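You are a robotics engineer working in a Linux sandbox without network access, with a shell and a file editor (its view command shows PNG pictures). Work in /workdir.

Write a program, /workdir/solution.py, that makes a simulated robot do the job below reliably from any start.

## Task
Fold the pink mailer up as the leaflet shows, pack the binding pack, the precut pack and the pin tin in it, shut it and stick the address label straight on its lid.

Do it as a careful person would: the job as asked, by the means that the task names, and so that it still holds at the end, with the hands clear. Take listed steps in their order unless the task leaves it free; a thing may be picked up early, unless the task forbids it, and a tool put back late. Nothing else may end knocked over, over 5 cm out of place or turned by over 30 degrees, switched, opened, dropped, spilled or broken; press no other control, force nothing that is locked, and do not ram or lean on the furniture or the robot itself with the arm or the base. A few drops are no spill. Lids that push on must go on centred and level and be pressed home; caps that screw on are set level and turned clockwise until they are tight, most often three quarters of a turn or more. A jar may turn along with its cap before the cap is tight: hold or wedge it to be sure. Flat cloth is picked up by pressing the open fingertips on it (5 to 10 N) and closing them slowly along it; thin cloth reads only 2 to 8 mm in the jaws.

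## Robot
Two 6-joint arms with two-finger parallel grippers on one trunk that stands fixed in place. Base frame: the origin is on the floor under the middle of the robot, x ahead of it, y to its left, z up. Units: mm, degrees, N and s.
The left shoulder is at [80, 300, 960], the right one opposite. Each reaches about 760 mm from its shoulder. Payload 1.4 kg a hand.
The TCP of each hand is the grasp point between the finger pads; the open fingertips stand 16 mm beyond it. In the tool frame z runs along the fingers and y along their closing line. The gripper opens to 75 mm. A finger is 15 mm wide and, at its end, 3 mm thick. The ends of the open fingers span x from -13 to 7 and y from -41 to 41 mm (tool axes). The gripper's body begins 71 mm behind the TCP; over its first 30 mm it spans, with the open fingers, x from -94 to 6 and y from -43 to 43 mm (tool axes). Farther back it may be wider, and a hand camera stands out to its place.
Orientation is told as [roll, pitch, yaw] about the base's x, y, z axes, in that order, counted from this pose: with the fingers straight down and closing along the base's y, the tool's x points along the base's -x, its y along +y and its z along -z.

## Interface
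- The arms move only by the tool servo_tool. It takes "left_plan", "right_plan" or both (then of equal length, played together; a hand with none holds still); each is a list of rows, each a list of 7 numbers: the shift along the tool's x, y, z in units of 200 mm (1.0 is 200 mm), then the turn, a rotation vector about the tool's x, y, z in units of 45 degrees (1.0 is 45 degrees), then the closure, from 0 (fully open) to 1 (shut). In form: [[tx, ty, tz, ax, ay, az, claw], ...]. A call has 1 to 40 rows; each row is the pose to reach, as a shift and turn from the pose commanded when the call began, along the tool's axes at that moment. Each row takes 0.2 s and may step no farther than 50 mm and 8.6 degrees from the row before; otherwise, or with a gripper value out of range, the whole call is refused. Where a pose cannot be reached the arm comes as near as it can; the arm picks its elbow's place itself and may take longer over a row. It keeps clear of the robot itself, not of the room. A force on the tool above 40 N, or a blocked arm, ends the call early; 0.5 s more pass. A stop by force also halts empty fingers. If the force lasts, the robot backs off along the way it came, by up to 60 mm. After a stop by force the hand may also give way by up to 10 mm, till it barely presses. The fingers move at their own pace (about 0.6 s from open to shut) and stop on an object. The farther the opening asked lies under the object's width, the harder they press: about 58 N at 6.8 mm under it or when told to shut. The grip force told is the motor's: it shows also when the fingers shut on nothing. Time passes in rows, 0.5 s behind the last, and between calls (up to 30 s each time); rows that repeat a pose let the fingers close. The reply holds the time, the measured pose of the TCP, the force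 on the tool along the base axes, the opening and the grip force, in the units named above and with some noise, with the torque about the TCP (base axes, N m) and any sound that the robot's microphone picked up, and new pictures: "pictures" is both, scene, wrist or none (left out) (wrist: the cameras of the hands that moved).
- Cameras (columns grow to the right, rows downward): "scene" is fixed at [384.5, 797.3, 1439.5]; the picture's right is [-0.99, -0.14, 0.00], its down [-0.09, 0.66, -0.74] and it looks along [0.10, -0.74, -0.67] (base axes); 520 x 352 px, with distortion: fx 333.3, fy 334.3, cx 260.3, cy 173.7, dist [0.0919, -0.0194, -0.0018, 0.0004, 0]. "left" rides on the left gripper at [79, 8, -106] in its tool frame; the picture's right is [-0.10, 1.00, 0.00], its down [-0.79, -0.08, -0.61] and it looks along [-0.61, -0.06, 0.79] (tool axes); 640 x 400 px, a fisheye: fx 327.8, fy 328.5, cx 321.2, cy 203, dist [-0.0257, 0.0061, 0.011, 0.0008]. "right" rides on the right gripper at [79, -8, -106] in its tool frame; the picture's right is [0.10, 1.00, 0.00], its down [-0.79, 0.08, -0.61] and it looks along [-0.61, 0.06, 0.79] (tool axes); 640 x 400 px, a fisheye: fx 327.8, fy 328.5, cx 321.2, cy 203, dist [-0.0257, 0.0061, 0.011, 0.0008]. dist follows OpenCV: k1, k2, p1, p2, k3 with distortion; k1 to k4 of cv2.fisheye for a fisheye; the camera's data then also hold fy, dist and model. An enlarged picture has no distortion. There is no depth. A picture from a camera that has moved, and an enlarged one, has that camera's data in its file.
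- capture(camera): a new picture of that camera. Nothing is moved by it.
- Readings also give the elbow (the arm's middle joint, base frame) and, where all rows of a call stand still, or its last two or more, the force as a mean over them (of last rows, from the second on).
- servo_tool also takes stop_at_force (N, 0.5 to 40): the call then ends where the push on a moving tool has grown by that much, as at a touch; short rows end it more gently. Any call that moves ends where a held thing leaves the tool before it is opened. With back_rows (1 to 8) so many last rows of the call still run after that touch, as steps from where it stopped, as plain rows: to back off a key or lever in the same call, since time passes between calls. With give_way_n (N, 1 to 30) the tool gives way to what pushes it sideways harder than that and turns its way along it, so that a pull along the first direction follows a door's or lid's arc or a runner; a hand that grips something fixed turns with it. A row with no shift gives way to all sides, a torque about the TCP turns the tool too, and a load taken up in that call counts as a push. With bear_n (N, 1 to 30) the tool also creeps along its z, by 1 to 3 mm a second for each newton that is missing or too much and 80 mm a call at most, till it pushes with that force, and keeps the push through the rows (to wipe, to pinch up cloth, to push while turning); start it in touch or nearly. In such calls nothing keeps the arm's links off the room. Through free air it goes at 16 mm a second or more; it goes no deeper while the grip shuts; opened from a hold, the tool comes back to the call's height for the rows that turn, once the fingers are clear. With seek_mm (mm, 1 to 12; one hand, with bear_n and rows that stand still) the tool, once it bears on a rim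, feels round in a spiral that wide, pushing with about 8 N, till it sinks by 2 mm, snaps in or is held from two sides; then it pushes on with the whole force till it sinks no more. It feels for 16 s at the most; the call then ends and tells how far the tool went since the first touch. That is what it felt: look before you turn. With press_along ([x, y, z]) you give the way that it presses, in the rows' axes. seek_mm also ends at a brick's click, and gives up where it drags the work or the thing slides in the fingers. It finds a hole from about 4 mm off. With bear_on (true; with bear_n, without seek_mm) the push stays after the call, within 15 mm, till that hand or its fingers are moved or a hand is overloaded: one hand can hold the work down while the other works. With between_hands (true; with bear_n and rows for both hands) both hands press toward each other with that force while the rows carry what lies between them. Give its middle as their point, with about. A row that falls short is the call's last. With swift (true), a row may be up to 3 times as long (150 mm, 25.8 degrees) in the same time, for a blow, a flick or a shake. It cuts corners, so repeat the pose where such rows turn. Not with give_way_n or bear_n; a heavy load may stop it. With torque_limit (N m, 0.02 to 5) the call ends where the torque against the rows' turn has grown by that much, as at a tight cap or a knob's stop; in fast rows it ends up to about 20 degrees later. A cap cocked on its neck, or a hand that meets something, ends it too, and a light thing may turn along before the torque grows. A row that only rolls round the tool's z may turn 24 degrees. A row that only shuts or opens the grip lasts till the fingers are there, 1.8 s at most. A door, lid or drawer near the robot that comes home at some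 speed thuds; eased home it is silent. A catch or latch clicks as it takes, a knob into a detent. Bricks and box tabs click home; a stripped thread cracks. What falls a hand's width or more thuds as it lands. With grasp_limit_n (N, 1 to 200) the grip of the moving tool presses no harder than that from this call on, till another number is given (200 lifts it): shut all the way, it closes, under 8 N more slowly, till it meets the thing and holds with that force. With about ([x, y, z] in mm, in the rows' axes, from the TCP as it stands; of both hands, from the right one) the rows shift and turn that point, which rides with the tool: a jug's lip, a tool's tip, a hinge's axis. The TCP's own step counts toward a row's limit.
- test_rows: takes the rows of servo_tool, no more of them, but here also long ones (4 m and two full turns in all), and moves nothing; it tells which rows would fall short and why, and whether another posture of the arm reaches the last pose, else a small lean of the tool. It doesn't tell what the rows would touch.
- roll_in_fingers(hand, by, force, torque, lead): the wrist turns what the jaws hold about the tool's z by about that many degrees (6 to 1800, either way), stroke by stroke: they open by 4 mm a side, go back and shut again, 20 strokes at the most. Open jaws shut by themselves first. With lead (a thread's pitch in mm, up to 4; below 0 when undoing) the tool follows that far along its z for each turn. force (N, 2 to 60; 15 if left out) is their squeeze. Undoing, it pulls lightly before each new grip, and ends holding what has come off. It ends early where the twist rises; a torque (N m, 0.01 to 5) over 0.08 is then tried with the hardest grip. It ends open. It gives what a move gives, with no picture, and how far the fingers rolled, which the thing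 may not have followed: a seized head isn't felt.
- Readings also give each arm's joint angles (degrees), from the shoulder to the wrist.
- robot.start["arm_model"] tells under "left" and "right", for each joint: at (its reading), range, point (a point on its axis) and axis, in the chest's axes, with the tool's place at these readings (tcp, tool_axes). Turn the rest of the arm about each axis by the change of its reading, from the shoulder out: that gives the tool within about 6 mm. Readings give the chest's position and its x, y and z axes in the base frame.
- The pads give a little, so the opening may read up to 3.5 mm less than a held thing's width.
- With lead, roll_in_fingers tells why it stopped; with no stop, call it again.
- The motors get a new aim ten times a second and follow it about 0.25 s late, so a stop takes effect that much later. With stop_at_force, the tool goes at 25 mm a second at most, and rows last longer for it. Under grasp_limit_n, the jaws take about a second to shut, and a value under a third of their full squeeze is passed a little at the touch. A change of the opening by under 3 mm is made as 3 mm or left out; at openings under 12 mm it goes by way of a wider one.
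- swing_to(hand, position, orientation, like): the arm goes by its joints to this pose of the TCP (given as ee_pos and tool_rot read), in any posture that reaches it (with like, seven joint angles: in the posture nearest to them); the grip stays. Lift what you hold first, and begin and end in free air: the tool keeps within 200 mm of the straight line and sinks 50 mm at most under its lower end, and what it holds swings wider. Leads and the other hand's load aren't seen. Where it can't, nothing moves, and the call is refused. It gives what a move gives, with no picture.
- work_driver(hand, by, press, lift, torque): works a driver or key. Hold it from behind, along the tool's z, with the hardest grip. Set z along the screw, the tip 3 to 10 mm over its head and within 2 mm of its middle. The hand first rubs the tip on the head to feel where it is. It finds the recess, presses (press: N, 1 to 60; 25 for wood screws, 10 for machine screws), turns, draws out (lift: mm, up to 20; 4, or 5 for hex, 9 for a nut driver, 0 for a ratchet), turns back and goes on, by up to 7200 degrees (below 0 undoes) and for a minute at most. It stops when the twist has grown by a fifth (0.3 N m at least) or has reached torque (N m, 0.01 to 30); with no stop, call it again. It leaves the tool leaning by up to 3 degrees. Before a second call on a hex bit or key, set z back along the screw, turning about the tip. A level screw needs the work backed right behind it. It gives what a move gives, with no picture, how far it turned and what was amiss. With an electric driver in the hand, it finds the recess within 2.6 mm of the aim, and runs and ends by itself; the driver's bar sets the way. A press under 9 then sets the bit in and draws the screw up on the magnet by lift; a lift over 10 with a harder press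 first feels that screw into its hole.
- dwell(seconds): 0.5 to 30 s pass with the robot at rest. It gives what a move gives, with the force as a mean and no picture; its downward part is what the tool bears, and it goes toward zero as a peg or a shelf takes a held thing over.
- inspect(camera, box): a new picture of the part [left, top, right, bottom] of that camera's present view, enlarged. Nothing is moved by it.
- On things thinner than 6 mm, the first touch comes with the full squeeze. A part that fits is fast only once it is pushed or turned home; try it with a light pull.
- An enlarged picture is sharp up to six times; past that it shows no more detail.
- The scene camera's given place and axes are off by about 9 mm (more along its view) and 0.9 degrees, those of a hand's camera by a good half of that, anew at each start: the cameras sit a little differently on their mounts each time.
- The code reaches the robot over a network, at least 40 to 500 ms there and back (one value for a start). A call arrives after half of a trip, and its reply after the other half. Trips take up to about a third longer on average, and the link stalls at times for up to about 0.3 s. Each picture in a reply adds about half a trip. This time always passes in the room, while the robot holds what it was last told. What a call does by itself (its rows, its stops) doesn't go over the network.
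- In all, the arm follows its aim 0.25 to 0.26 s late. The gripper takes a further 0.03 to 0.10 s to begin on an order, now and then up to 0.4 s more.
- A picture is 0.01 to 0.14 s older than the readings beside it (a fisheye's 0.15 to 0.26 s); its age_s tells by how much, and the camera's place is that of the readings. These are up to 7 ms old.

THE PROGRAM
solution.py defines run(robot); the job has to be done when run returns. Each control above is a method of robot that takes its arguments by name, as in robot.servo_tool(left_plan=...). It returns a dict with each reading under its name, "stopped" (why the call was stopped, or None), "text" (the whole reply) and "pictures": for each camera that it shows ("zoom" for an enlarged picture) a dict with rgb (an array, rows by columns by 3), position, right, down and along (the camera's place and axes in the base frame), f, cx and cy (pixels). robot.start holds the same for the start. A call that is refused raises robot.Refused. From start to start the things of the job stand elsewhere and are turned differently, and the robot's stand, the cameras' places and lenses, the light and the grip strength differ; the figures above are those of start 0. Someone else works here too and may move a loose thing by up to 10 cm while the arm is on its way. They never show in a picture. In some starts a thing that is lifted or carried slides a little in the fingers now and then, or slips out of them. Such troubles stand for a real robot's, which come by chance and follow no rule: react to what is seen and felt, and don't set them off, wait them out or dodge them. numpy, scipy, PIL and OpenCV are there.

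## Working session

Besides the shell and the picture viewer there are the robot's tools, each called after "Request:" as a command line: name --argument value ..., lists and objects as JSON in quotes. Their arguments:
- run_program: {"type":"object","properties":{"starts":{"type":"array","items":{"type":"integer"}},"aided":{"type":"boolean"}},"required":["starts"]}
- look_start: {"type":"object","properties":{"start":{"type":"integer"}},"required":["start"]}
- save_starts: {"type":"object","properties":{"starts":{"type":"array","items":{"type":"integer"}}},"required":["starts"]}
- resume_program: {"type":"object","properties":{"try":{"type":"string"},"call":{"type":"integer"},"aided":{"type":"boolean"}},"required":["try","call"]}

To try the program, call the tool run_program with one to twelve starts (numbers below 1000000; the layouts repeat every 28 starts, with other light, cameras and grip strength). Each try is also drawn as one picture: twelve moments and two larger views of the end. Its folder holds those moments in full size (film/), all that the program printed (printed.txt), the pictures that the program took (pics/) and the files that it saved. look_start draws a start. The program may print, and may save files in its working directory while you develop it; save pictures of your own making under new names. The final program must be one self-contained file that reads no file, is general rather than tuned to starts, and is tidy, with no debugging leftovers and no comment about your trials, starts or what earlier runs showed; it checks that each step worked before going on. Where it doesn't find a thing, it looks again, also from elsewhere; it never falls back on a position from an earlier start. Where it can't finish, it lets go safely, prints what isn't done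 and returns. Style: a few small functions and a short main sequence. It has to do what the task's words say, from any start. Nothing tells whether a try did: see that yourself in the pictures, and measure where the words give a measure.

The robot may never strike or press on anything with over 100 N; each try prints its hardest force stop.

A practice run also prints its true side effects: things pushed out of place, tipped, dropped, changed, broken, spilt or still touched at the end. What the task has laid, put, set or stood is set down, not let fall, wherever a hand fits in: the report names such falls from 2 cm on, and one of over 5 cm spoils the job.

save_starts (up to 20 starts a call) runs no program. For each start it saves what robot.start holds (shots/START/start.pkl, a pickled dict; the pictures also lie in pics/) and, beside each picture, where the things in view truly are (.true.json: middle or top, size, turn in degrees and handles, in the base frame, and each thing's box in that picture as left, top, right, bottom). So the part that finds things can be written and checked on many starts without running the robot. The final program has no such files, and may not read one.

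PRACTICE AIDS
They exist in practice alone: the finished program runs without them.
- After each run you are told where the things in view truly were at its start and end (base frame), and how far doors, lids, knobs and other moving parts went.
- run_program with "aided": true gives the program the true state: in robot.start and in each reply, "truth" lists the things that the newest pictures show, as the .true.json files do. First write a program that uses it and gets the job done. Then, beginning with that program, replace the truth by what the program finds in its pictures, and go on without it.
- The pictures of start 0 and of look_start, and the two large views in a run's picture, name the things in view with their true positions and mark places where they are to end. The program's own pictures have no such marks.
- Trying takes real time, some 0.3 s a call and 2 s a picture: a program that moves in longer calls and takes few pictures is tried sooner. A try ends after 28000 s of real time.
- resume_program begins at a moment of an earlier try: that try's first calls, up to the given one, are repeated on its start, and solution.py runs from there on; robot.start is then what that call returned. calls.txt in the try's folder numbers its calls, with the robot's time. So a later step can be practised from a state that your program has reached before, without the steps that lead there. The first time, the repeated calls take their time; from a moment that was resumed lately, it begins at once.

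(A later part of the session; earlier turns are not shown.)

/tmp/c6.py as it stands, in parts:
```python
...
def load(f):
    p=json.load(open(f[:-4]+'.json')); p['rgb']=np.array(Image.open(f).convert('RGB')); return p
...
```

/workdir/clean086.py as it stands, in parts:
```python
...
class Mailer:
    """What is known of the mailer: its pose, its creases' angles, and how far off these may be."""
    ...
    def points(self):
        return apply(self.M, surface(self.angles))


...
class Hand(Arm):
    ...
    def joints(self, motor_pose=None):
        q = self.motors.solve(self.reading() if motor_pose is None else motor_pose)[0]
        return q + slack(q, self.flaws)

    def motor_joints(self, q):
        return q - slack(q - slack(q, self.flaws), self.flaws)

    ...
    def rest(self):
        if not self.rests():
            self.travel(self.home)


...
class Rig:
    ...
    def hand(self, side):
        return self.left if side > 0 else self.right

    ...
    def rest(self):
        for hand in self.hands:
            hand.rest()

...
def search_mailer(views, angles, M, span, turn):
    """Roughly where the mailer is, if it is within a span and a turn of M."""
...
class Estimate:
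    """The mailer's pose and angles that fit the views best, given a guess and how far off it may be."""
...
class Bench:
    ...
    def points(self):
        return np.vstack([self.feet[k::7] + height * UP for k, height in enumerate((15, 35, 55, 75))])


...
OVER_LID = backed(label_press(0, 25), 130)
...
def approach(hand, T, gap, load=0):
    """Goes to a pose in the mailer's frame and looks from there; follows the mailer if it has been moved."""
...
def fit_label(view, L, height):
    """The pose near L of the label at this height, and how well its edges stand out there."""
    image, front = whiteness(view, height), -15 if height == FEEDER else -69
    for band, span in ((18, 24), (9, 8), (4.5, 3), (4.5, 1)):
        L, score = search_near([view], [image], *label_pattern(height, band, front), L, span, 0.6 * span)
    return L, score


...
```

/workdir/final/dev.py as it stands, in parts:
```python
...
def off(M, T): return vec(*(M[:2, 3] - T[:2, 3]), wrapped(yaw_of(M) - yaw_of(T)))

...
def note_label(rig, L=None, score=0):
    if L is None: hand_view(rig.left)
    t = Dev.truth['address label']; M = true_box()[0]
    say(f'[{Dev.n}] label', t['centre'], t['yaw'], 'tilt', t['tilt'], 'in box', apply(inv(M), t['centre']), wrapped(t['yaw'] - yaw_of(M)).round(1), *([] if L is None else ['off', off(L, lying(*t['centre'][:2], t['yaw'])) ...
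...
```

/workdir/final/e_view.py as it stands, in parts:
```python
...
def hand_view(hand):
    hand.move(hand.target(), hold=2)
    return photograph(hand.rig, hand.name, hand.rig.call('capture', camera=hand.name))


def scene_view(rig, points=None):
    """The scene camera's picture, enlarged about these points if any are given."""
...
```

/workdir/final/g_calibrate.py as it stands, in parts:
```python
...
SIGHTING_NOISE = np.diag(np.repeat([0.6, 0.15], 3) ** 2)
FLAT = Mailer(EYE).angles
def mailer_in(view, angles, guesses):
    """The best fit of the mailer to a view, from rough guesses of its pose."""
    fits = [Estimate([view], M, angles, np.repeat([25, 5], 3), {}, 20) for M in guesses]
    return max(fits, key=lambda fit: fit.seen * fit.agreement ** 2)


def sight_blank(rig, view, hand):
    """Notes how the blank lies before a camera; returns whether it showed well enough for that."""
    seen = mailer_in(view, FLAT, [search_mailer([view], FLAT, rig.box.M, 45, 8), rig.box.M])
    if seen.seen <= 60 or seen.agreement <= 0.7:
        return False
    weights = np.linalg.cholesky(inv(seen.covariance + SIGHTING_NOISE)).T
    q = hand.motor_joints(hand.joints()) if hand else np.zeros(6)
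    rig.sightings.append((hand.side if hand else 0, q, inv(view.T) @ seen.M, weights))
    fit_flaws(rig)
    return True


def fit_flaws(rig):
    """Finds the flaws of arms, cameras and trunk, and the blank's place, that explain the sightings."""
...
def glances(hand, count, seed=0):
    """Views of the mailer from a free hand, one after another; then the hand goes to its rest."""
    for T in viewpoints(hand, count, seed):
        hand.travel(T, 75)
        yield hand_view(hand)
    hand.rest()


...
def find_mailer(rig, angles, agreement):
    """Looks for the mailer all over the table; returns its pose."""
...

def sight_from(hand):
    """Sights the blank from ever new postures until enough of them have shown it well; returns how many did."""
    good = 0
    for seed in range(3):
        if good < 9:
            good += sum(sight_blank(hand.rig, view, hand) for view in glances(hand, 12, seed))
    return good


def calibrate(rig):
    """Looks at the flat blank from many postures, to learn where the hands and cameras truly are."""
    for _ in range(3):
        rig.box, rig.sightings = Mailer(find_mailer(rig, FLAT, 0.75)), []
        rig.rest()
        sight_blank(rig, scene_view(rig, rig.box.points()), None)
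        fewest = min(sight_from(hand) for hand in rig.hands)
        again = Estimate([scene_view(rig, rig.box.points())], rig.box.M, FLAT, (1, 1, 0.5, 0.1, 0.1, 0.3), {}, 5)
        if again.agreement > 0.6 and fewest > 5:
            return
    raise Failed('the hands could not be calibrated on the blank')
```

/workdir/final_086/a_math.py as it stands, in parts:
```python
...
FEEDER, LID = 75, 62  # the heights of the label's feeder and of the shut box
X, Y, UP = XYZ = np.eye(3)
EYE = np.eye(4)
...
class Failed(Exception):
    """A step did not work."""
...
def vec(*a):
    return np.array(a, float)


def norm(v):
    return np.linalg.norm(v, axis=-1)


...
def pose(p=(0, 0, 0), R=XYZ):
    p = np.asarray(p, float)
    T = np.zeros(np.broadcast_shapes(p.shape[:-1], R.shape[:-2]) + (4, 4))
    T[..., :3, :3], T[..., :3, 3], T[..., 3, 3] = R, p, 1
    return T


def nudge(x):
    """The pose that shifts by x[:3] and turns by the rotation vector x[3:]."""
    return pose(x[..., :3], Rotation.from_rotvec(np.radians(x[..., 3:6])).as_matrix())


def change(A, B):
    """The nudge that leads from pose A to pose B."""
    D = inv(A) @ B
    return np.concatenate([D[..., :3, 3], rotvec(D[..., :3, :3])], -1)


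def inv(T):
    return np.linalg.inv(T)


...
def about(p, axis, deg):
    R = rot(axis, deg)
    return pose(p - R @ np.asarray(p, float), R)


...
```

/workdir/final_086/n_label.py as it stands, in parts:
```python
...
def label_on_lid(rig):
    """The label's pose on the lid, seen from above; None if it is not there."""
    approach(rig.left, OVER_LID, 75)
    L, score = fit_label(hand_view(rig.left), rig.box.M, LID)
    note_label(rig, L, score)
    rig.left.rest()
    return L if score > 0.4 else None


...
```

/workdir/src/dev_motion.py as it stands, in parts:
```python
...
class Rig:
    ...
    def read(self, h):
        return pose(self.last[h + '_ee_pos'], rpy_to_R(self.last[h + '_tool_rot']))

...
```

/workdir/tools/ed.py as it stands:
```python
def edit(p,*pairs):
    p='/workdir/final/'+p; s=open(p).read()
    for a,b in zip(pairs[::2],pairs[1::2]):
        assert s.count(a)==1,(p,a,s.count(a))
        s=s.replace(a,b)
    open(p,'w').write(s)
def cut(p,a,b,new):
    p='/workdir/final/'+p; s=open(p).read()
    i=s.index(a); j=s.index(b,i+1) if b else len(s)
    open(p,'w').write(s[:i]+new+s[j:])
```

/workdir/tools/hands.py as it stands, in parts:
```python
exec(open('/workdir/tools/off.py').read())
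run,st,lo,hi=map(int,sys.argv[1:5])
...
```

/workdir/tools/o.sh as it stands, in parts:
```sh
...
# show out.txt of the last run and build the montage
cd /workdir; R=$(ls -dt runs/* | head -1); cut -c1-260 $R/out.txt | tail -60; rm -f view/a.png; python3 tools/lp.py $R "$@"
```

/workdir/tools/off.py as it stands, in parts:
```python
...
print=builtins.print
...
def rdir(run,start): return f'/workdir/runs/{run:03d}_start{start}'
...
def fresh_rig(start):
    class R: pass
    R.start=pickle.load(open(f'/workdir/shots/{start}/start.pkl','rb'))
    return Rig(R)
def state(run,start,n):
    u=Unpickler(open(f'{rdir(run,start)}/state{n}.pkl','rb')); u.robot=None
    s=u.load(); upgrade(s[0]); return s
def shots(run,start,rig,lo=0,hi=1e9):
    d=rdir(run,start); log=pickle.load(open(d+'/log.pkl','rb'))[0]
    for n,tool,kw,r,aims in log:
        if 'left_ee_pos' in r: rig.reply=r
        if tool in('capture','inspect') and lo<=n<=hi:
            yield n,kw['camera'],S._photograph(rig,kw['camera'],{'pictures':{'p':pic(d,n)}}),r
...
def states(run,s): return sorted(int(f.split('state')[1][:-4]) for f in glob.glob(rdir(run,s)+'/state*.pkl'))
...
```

View /workdir/view/a.png

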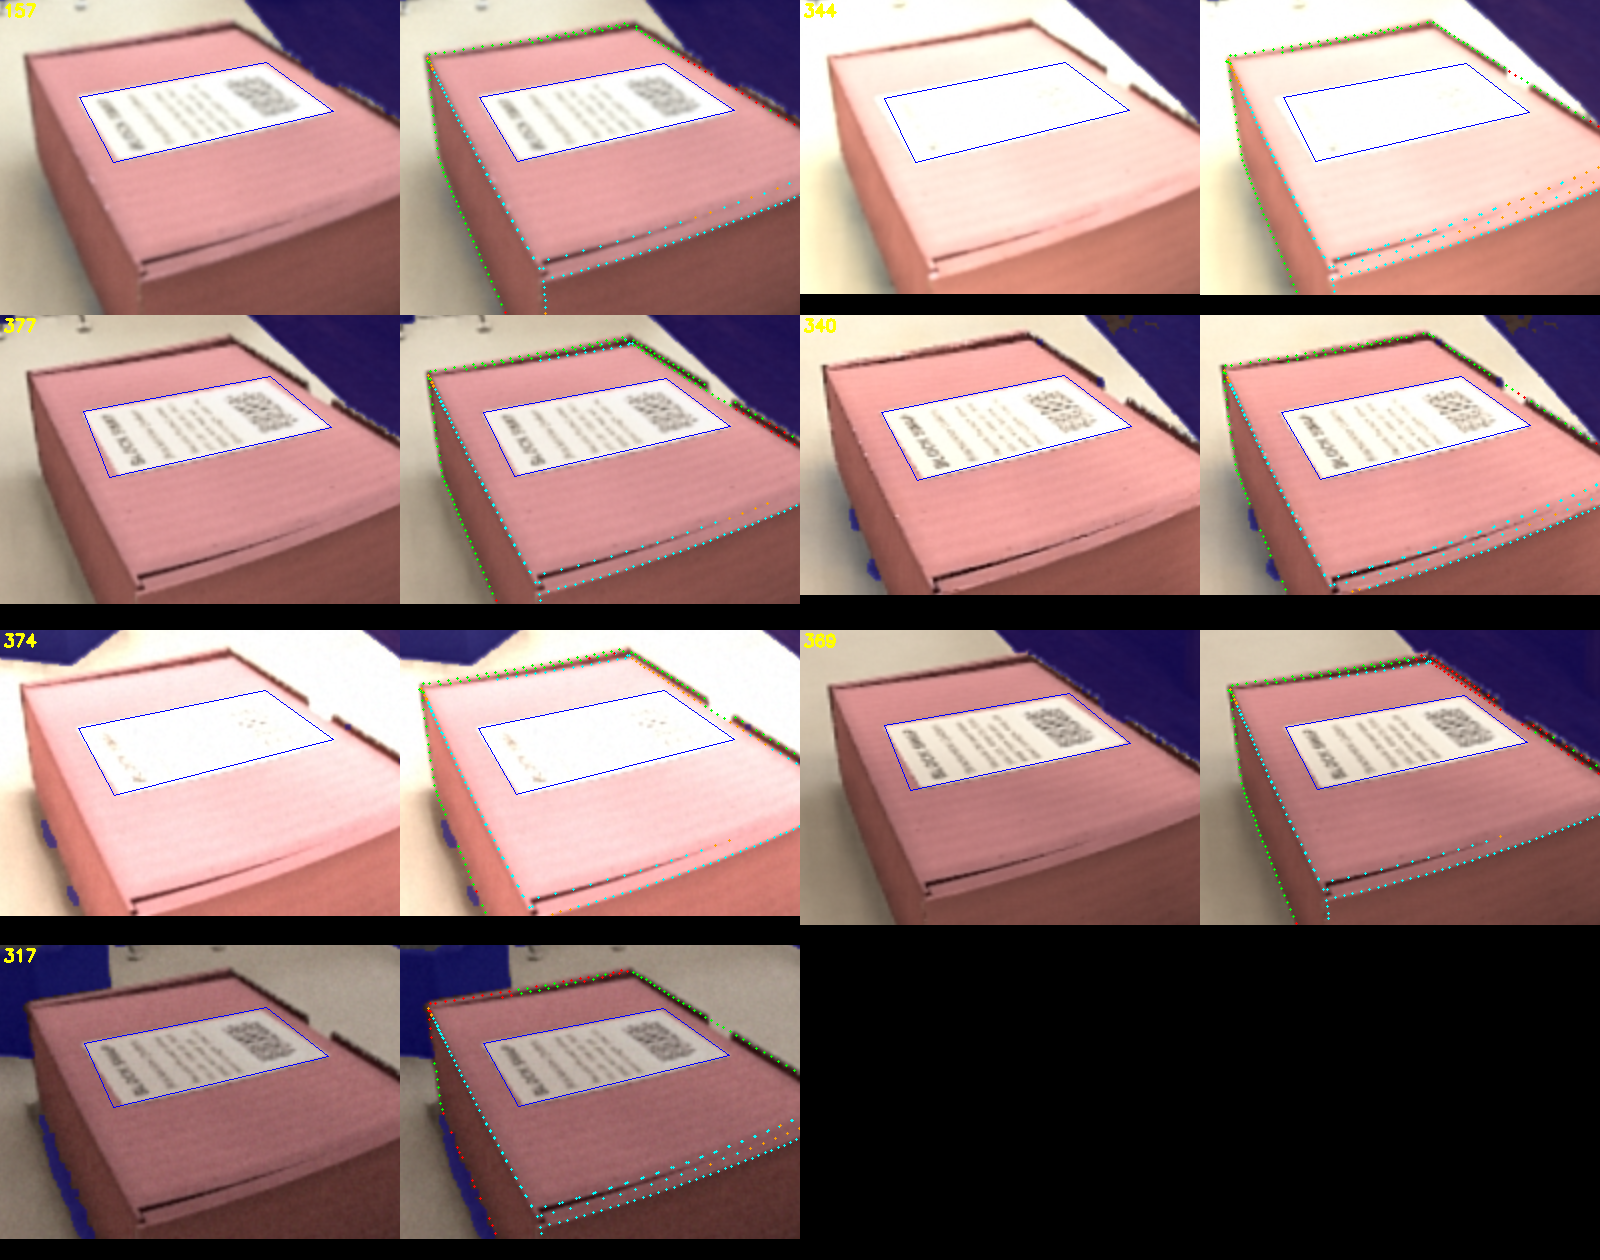

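```bash
cd /workdir && grep -n "LID\b" final/[a-z]_*.py | head -3; grep -n "^def about" -A4 final/a_math.py; cat > /tmp/c10.py <<'E'
import sys,glob,os,json
sys.path.insert(0,'/tmp/dev'); import solution
exec(open('/workdir/tools/off.py').read())
for s in (157,344,377,340,374,369,317):
    ns=states(94,s); rig,_,_,tr,_=state(94,s,ns[-1])
    n,c,v,r=[x for x in shots(94,s,rig,ns[-2],ns[-1]) if x[1]=='left'][-1]
    M=rig.box.M; T=v.T.copy(); out=[]
    e=mailer_in(v,rig.box.angles,[M])
    for B,tilt in ((M,0),(M,2),(e.M,1),(e.M,2)):
        v.T=M@inv(B@about(LID*UP,X,tilt))@T; L,sc=fit_label(v,M,LID); out+=[change(M,L)[[0,1,5]].round(1),round(sc,2)]
    true=[l for l in open(rdir(94,s)+'/out.txt') if 'label [' in l][-1].split('in box')[1].split('off')[0]
    print(s,'true',true,*out)
E
cat > /tmp/c11.py <<'E'
import sys,glob,os,json
sys.path.insert(0,'/tmp/dev'); import solution
exec(open('/workdir/tools/off.py').read())
def sight(rig,view,hand,agr,least):
    seen = mailer_in(view, FLAT, [search_mailer([view], FLAT, rig.box.M, 45, 8), rig.box.M])
    if seen.seen <= least or seen.agreement <= agr: return False
    weights = np.linalg.cholesky(inv(seen.covariance + SIGHTING_NOISE)).T
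    q = hand.motor_joints(hand.joints()) if hand else np.zeros(6)
    rig.sightings.append((hand.side if hand else 0, q, inv(view.T) @ seen.M, weights)); fit_flaws(rig); return True
def cal(s,hi,agrs,weak,least=60):
    ref=state(94,s,states(94,s)[0])[0]
    rig=fresh_rig(s); k={'left':0,'right':0,'scene':0}; good={}
    for n,c,v,r in shots(94,s,rig,0,hi):
        k[c]+=1
        if c=='scene':
            if k[c]==1: rig.box=Mailer(ref.box.M@nudge(vec(12,-10,0,0,0,1)))
            if k[c]==2: sight(rig,v,None,.7,60)
            if k[c]==3: break
            continue
        t=(k[c]-1)//12
        if t<len(agrs): good[c,t]=good.get((c,t),0)+sight(rig,v,getattr(rig,c),agrs[t] if c==weak else .7,least)
    return rig,good
for s,hi,weak in ((303,260,'left'),(157,160,'right')):
    ref=state(94,s,states(94,s)[0])[0]; log=pickle.load(open(rdir(94,s)+'/log.pkl','rb'))[0]
    replies=[e[3] for e in log if e[0]>states(94,s)[1] and 'left_ee_pos' in e[3] and e[3][weak+'_ee_pos'][2]<850][::3]
    def tcps(rig):
        out=[]
        for r in replies: rig.reply=r; out.append((inv(rig.box.M)@getattr(rig,weak).pose())[:3,3])
        return np.array(out)
    R=tcps(ref); rs=[]
    for agrs,least in (((.4,.4,.4),60),((.7,),60),((.7,.7,.7),60),((.7,.4),60),((.7,.4,.4),60),((.7,.5,.3),60),((.4,),60),((.3,),60)):
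        rig,good=cal(s,hi,agrs,weak,least); P=tcps(rig); rs.append(P)
        print(s,agrs,[v for k,v in good.items() if k[0]==weak],'vs run',np.percentile(norm(P-R),(50,95)),'vs all',np.percentile(norm(P-rs[0]),(50,95)))
E
cd /tmp; python3 c10.py; time python3 c11.py
```

```text
final/a_math.py:17:FEEDER, LID = 75, 62  # the heights of the label's feeder and of the shut box
final/i_poses.py:154:    return at(vec(u, v, LID), lean(-15, 25, 0, 20))
final/i_poses.py:157:OVER_LID = backed(label_press(0, 25), 130)
97:def about(p, axis, deg):
98-    R = rot(axis, deg)
99-    return pose(p - R @ np.asarray(p, float), R)
100-
101-
157 true  [ 1.  -0.2 62. ] 1.0  [ 3.4 -1.6 -2.6] 0.77 [ 3.7 -1.7  0.2] 0.76 [ 2.5  0.3 -0.4] 0.74 [2.5 0.3 1.2] 0.68
344 true  [ 0.2  1.  62. ] 1.0  [ 3.4 -2.  -2.4] 0.53 [ 3.9  1.  -0.8] 0.45 [ 2.5 -3.2 -2.4] 0.48 [1.6 1.1 1.4] 0.49
377 true  [ 2.  -0.3 62. ] -1.0  [-0.1 -0.7 -5. ] 0.62 [-0.2 -1.3 -1.4] 0.72 [ 2.2 -1.1 -1.6] 0.8 [ 2.2 -1.1 -0.4] 0.8
340 true  [-1.7 -2.7 62. ] 1.0  [ 0.  -2.7 -1.8] 0.82 [ 0.3 -3.2  1. ] 0.86 [ 0.4 -2.5  0.6] 0.83 [ 0.7 -2.9  2. ] 0.77
374 true  [ 1.4 -2.4 62. ] 2.0  [ 2.4 -2.7 -2. ] 0.67 [ 2.5 -3.7  0.6] 0.69 [ 2.1 -2.6  0.4] 0.71 [ 2.1 -2.6  1.6] 0.66
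369 true  [-0.2 -2.  62. ] 0.0  [-3.4 -0.6 -4. ] 0.69 [-3.5 -1.2 -0.2] 0.79 [ 1.  -3.1 -0.4] 0.81 [ 1.3 -3.2  1. ] 0.77
317 true  [ 3.6 -2.7 62. ] 1.0  [ 5.1 -1.7 -3.6] 0.58 [ 5. -2.  0.] 0.69 [ 4.4 -1.9 -0.2] 0.7 [ 4.3 -2.2  1. ] 0.73
303 (0.4, 0.4, 0.4) [7, 7, 4] vs run [1.33 2.79] vs all [0. 0.]
303 (0.7,) [1] vs run [12.67 16.67] vs all [13.66 17.26]
303 (0.7, 0.7, 0.7) [1, 2, 1] vs run [6.1 9.7] vs all [ 7.13 10.03]
303 (0.7, 0.4) [1, 7] vs run [0.86 2.81] vs all [0.91 1.23]
303 (0.7, 0.4, 0.4) [1, 7, 4] vs run [0.63 2.82] vs all [0.95 1.28]
303 (0.7, 0.5, 0.3) [1, 6, 7] vs run [1.14 2.94] vs all [1.01 1.69]
303 (0.4,) [7] vs run [1.64 3.19] vs all [0.98 2.06]
303 (0.3,) [8] vs run [1.63 3.84] vs all [1.53 2.86]
157 (0.4, 0.4, 0.4) [12, 11] vs run [1.84 2.98] vs all [0. 0.]
157 (0.7,) [5] vs run [ 6.31 10.37] vs all [ 8.16 13.11]
157 (0.7, 0.7, 0.7) [5, 9] vs run [0.07 0.11] vs all [1.83 2.97]
157 (0.7, 0.4) [5, 11] vs run [0.36 0.56] vs all [1.51 2.51]
157 (0.7, 0.4, 0.4) [5, 11] vs run [0.36 0.56] vs all [1.51 2.51]
157 (0.7, 0.5, 0.3) [5, 9] vs run [0.07 0.11] vs all [1.83 2.97]
157 (0.4,) [12] vs run [1.09 2.08] vs all [0.89 1.36]
157 (0.3,) [12] vs run [1.09 2.08] vs all [0.89 1.36]
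real	4m16.053s
user	5m11.303s
sys	0m1.334s
```

```bash
cd /workdir && python3 - <<'E'
exec(open('tools/ed.py').read())
edit('g_calibrate.py','def sight_blank(rig, view, hand):','def sight_blank(rig, view, hand, agreement):','seen.agreement <= 0.7:','seen.agreement <= agreement:')
cut('g_calibrate.py','def sight_from(hand):',None,'''def sight_from(hand):
    """Sights the blank from ever new postures until enough of them have shown it; returns how many did.

    Glare may hide much of the outline from a camera, so each further round is content with less of it.
    """
    good = 0
    for seed, agreement in enumerate((0.7, 0.4, 0.3)):
        if good < 9:
            good += sum(sight_blank(hand.rig, view, hand, agreement) for view in glances(hand, 12, seed))
    return good


def calibrate(rig):
    """Looks at the flat blank from many postures, to learn where the hands and cameras truly are."""
    rig.box, rig.sightings = Mailer(find_mailer(rig, FLAT, 0.75)), []
    rig.rest()
    sight_blank(rig, scene_view(rig, rig.box.points()), None, 0.7)
    fewest = min(sight_from(hand) for hand in rig.hands)
    again = Estimate([scene_view(rig, rig.box.points())], rig.box.M, FLAT, (1, 1, 0.5, 0.1, 0.1, 0.3), {}, 5)
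    if again.agreement < 0.6 or fewest < 6:
        raise Failed('the hands could not be calibrated on the blank')
''')
edit('a_math.py',"FEEDER, LID = 75, 62  # the heights of the label's feeder and of the shut box\n","FEEDER, LID = 75, 62  # the heights of the label's feeder and of the shut box\nLID_SLOPE = 2  # the shut lid falls towards the front\n")
edit('n_label.py','''    """The label's pose on the lid, seen from above; None if it is not there."""
    approach(rig.left, OVER_LID, 75)
    L, score = fit_label(hand_view(rig.left), rig.box.M, LID)
    note_label(rig, L, score)
    rig.left.rest()
    return L if score > 0.4 else None
''','''    """The label's pose in the frame of the shut lid; None if it is not there."""
    approach(rig.left, OVER_LID, 75)
    view = hand_view(rig.left)
    view.T = inv(rig.box.M @ about(LID * UP, X, LID_SLOPE)) @ view.T
    L, score = fit_label(view, EYE, LID)
    note_label(rig, L, score)
    rig.left.rest()
    return L if score > 0.3 else None
''')
E
grep -n "^def lying" -A4 final/a_math.py; grep -n "^def change" -A6 final/a_math.py
```

```text
103:def lying(x, y, yaw):
104-    """The pose of a thing on the table."""
105-    return pose(np.stack(np.broadcast_arrays(x, y, TABLE), -1), rot(UP, yaw))
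106-
107-
81:def change(A, B):
82-    """The nudge that leads from pose A to pose B."""
83-    D = inv(A) @ B
84-    return np.concatenate([D[..., :3, 3], rotvec(D[..., :3, :3])], -1)
85-
86-
87-def inv(T):
```

```bash
cd /workdir && python3 - <<'E'
exec(open('tools/ed.py').read())
edit('n_label.py','''"""The label's pose in the frame of the shut lid; None if it is not there."""''','''"""The label's pose on the lid, with the lid's slope taken out; None if it is not there."""''','''    view = hand_view(rig.left)
    view.T = inv(rig.box.M @ about(LID * UP, X, LID_SLOPE)) @ view.T
    L, score = fit_label(view, EYE, LID)
''','''    view, M = hand_view(rig.left), rig.box.M
    view.T = M @ about(LID * UP, X, -LID_SLOPE) @ inv(M) @ view.T
    L, score = fit_label(view, M, LID)
''')
E
cat final/[a-z]_*.py final/dev.py exp/f30.py > /tmp/dev/solution.py
cat > /tmp/c12.py <<'E'
import sys,glob,os,json
sys.path.insert(0,'/tmp/dev'); import solution
exec(open('/workdir/tools/off.py').read())
# score on the bare lid (first left view of the label step) and on the labelled lid
for s in (157,344,377,340,374,369,317):
    ns=states(94,s); out=[]
    for st,lo,hi,k in ((ns[-4],ns[-4],ns[-3],0),(ns[-1],ns[-2],ns[-1],-1)):
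        rig=state(94,s,st)[0]
        n,c,v,r=[x for x in shots(94,s,rig,lo+1,hi) if x[1]=='left'][k]
        M=rig.box.M; v.T = M @ about(LID * UP, X, -LID_SLOPE) @ inv(M) @ v.T
        L,sc=fit_label(v,M,LID); out+=[n,change(M,L)[[0,1,5]].round(1),round(sc,2)]
    print(s,*out)
E
cd /tmp; python3 c12.py; cd /workdir; tools/final.sh; diff clean086.py solution.py; cp solution.py clean095.py; cp -r final final_095
```

```text
157 965 [  6.9 -10.2 -12. ] 0.0 1061 [ 3.7 -1.7  0.2] 0.76
344 922 [-18.6  -1.7  -7.2] 0.0 1019 [ 3.9  1.  -0.8] 0.45
377 909 [-20.8  -1.3  -7.2] 0.0 1042 [-0.2 -1.3 -1.4] 0.72
340 877 [-24.4  -2.9 -12. ] 0.0 975 [ 0.3 -3.2  1. ] 0.86
374 887 [ 9.3 -2.7 -3. ] 0.0 1012 [ 2.5 -3.7  0.6] 0.69
369 901 [  4.2   1.5 -12. ] 0.0 1010 [-3.5 -1.2 -0.2] 0.79
317 916 [-29.   -2.5  -2.4] 0.0 1013 [ 5. -2.  0.] 0.69
longest line 132
2385 solution.py
17a18
> LID_SLOPE = 2  # the shut lid falls towards the front
624a626
>         self.pink[washed_out(self.colour * tint, self.pink > PINK) & (self.pink < 2 * PINK)] = 2 * PINK
644a647,657
> def washed_out(rgb, pink):
>     """Card whose red is cut off by glare: a little brighter than what still shows pink, and alike in blue and green."""
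>     red, green, blue = np.moveaxis(rgb, 2, 0)
>     cut_off = (red > 251) & (green < 249)
>     known = cut_off & pink
>     if known.sum() < 500:
>         return known
>     alike = blue - green > np.percentile((blue - green)[known], 30) - 8
>     return cut_off & alike & (green < np.percentile(green[known], 90) + 32)
> 
> 
886,897c899,914
< def mailer_in(view, angles, M, span, turn):
<     return Estimate([view], search_mailer([view], angles, M, span, turn), angles, np.repeat([25, 5], 3), {}, 20)
< 
< 
< def sight_blank(rig, view, hand):
<     """Notes how the blank lies before a camera."""
<     seen = mailer_in(view, FLAT, rig.box.M, 45, 8)
<     if seen.seen > 60 and seen.agreement > 0.7:
<         weights = np.linalg.cholesky(inv(seen.covariance + SIGHTING_NOISE)).T
<         q = hand.motor_joints(hand.joints()) if hand else np.zeros(6)
<         rig.sightings.append((hand.side if hand else 0, q, inv(view.T) @ seen.M, weights))
<         fit_flaws(rig)
---
> def mailer_in(view, angles, guesses):
>     """The best fit of the mailer to a view, from rough guesses of its pose."""
>     fits = [Estimate([view], M, angles, np.repeat([25, 5], 3), {}, 20) for M in guesses]
>     return max(fits, key=lambda fit: fit.seen * fit.agreement ** 2)
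> 
> 
> def sight_blank(rig, view, hand, agreement):
>     """Notes how the blank lies before a camera; returns whether it showed well enough for that."""
>     seen = mailer_in(view, FLAT, [search_mailer([view], FLAT, rig.box.M, 45, 8), rig.box.M])
>     if seen.seen <= 60 or seen.agreement <= agreement:
>         return False
>     weights = np.linalg.cholesky(inv(seen.covariance + SIGHTING_NOISE)).T
>     q = hand.motor_joints(hand.joints()) if hand else np.zeros(6)
>     rig.sightings.append((hand.side if hand else 0, q, inv(view.T) @ seen.M, weights))
>     fit_flaws(rig)
>     return True
921c938
< def viewpoints(hand, count):
---
> def viewpoints(hand, count, seed):
926c943
<     chance = np.random.default_rng(0)
---
>     chance = np.random.default_rng(seed)
947c964
< def glances(hand, count):
---
> def glances(hand, count, seed=0):
949c966
<     for T in viewpoints(hand, count):
---
>     for T in viewpoints(hand, count, seed):
970,971c987,988
<         seen = max((mailer_in(view, angles, lying(440, 40, yaw), 280, 20) for yaw in range(0, 360, 45)),
<                    key=lambda e: e.seen * e.agreement ** 2)
---
>         guesses = [search_mailer([view], angles, lying(440, 40, yaw), 280, 20) for yaw in range(0, 360, 45)]
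>         seen = mailer_in(view, angles, guesses)
979c996,1008
< def calibrate(rig, count=12):
---
> def sight_from(hand):
>     """Sights the blank from ever new postures until enough of them have shown it; returns how many did.
> 
>     Glare may hide much of the outline from a camera, so each further round is content with less of it.
>     """
>     good = 0
>     for seed, agreement in enumerate((0.7, 0.4, 0.3)):
>         if good < 9:
>             good += sum(sight_blank(hand.rig, view, hand, agreement) for view in glances(hand, 12, seed))
>     return good
> 
> 
> def calibrate(rig):
981,991c1010,1016
<     for _ in range(3):
<         rig.box, rig.sightings = Mailer(find_mailer(rig, FLAT, 0.75)), []
<         rig.rest()
<         sight_blank(rig, scene_view(rig, rig.box.points()), None)
<         for hand in rig.hands:
<             for view in glances(hand, count):
<                 sight_blank(rig, view, hand)
<         again = Estimate([scene_view(rig, rig.box.points())], rig.box.M, FLAT, (1, 1, 0.5, 0.1, 0.1, 0.3), {}, 5)
<         if again.agreement > 0.6 and len(rig.sightings) > 1.5 * count:
<             return
<     raise Failed('the hands could not be calibrated on the blank')
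---
>     rig.box, rig.sightings = Mailer(find_mailer(rig, FLAT, 0.75)), []
>     rig.rest()
>     sight_blank(rig, scene_view(rig, rig.box.points()), None, 0.7)
>     fewest = min(sight_from(hand) for hand in rig.hands)
>     again = Estimate([scene_view(rig, rig.box.points())], rig.box.M, FLAT, (1, 1, 0.5, 0.1, 0.1, 0.3), {}, 5)
>     if again.agreement < 0.6 or fewest < 6:
>         raise Failed('the hands could not be calibrated on the blank')
2236c2261
<     """The label's pose on the lid, seen from above; None if it is not there."""
---
>     """The label's pose on the lid, with the lid's slope taken out; None if it is not there."""
2238c2263,2265
<     L, score = fit_label(hand_view(rig.left), rig.box.M, LID)
---
>     view, M = hand_view(rig.left), rig.box.M
>     view.T = M @ about(LID * UP, X, -LID_SLOPE) @ inv(M) @ view.T
>     L, score = fit_label(view, M, LID)
2240c2267
<     return L if score > 0.4 else None
---
>     return L if score > 0.3 else None
```

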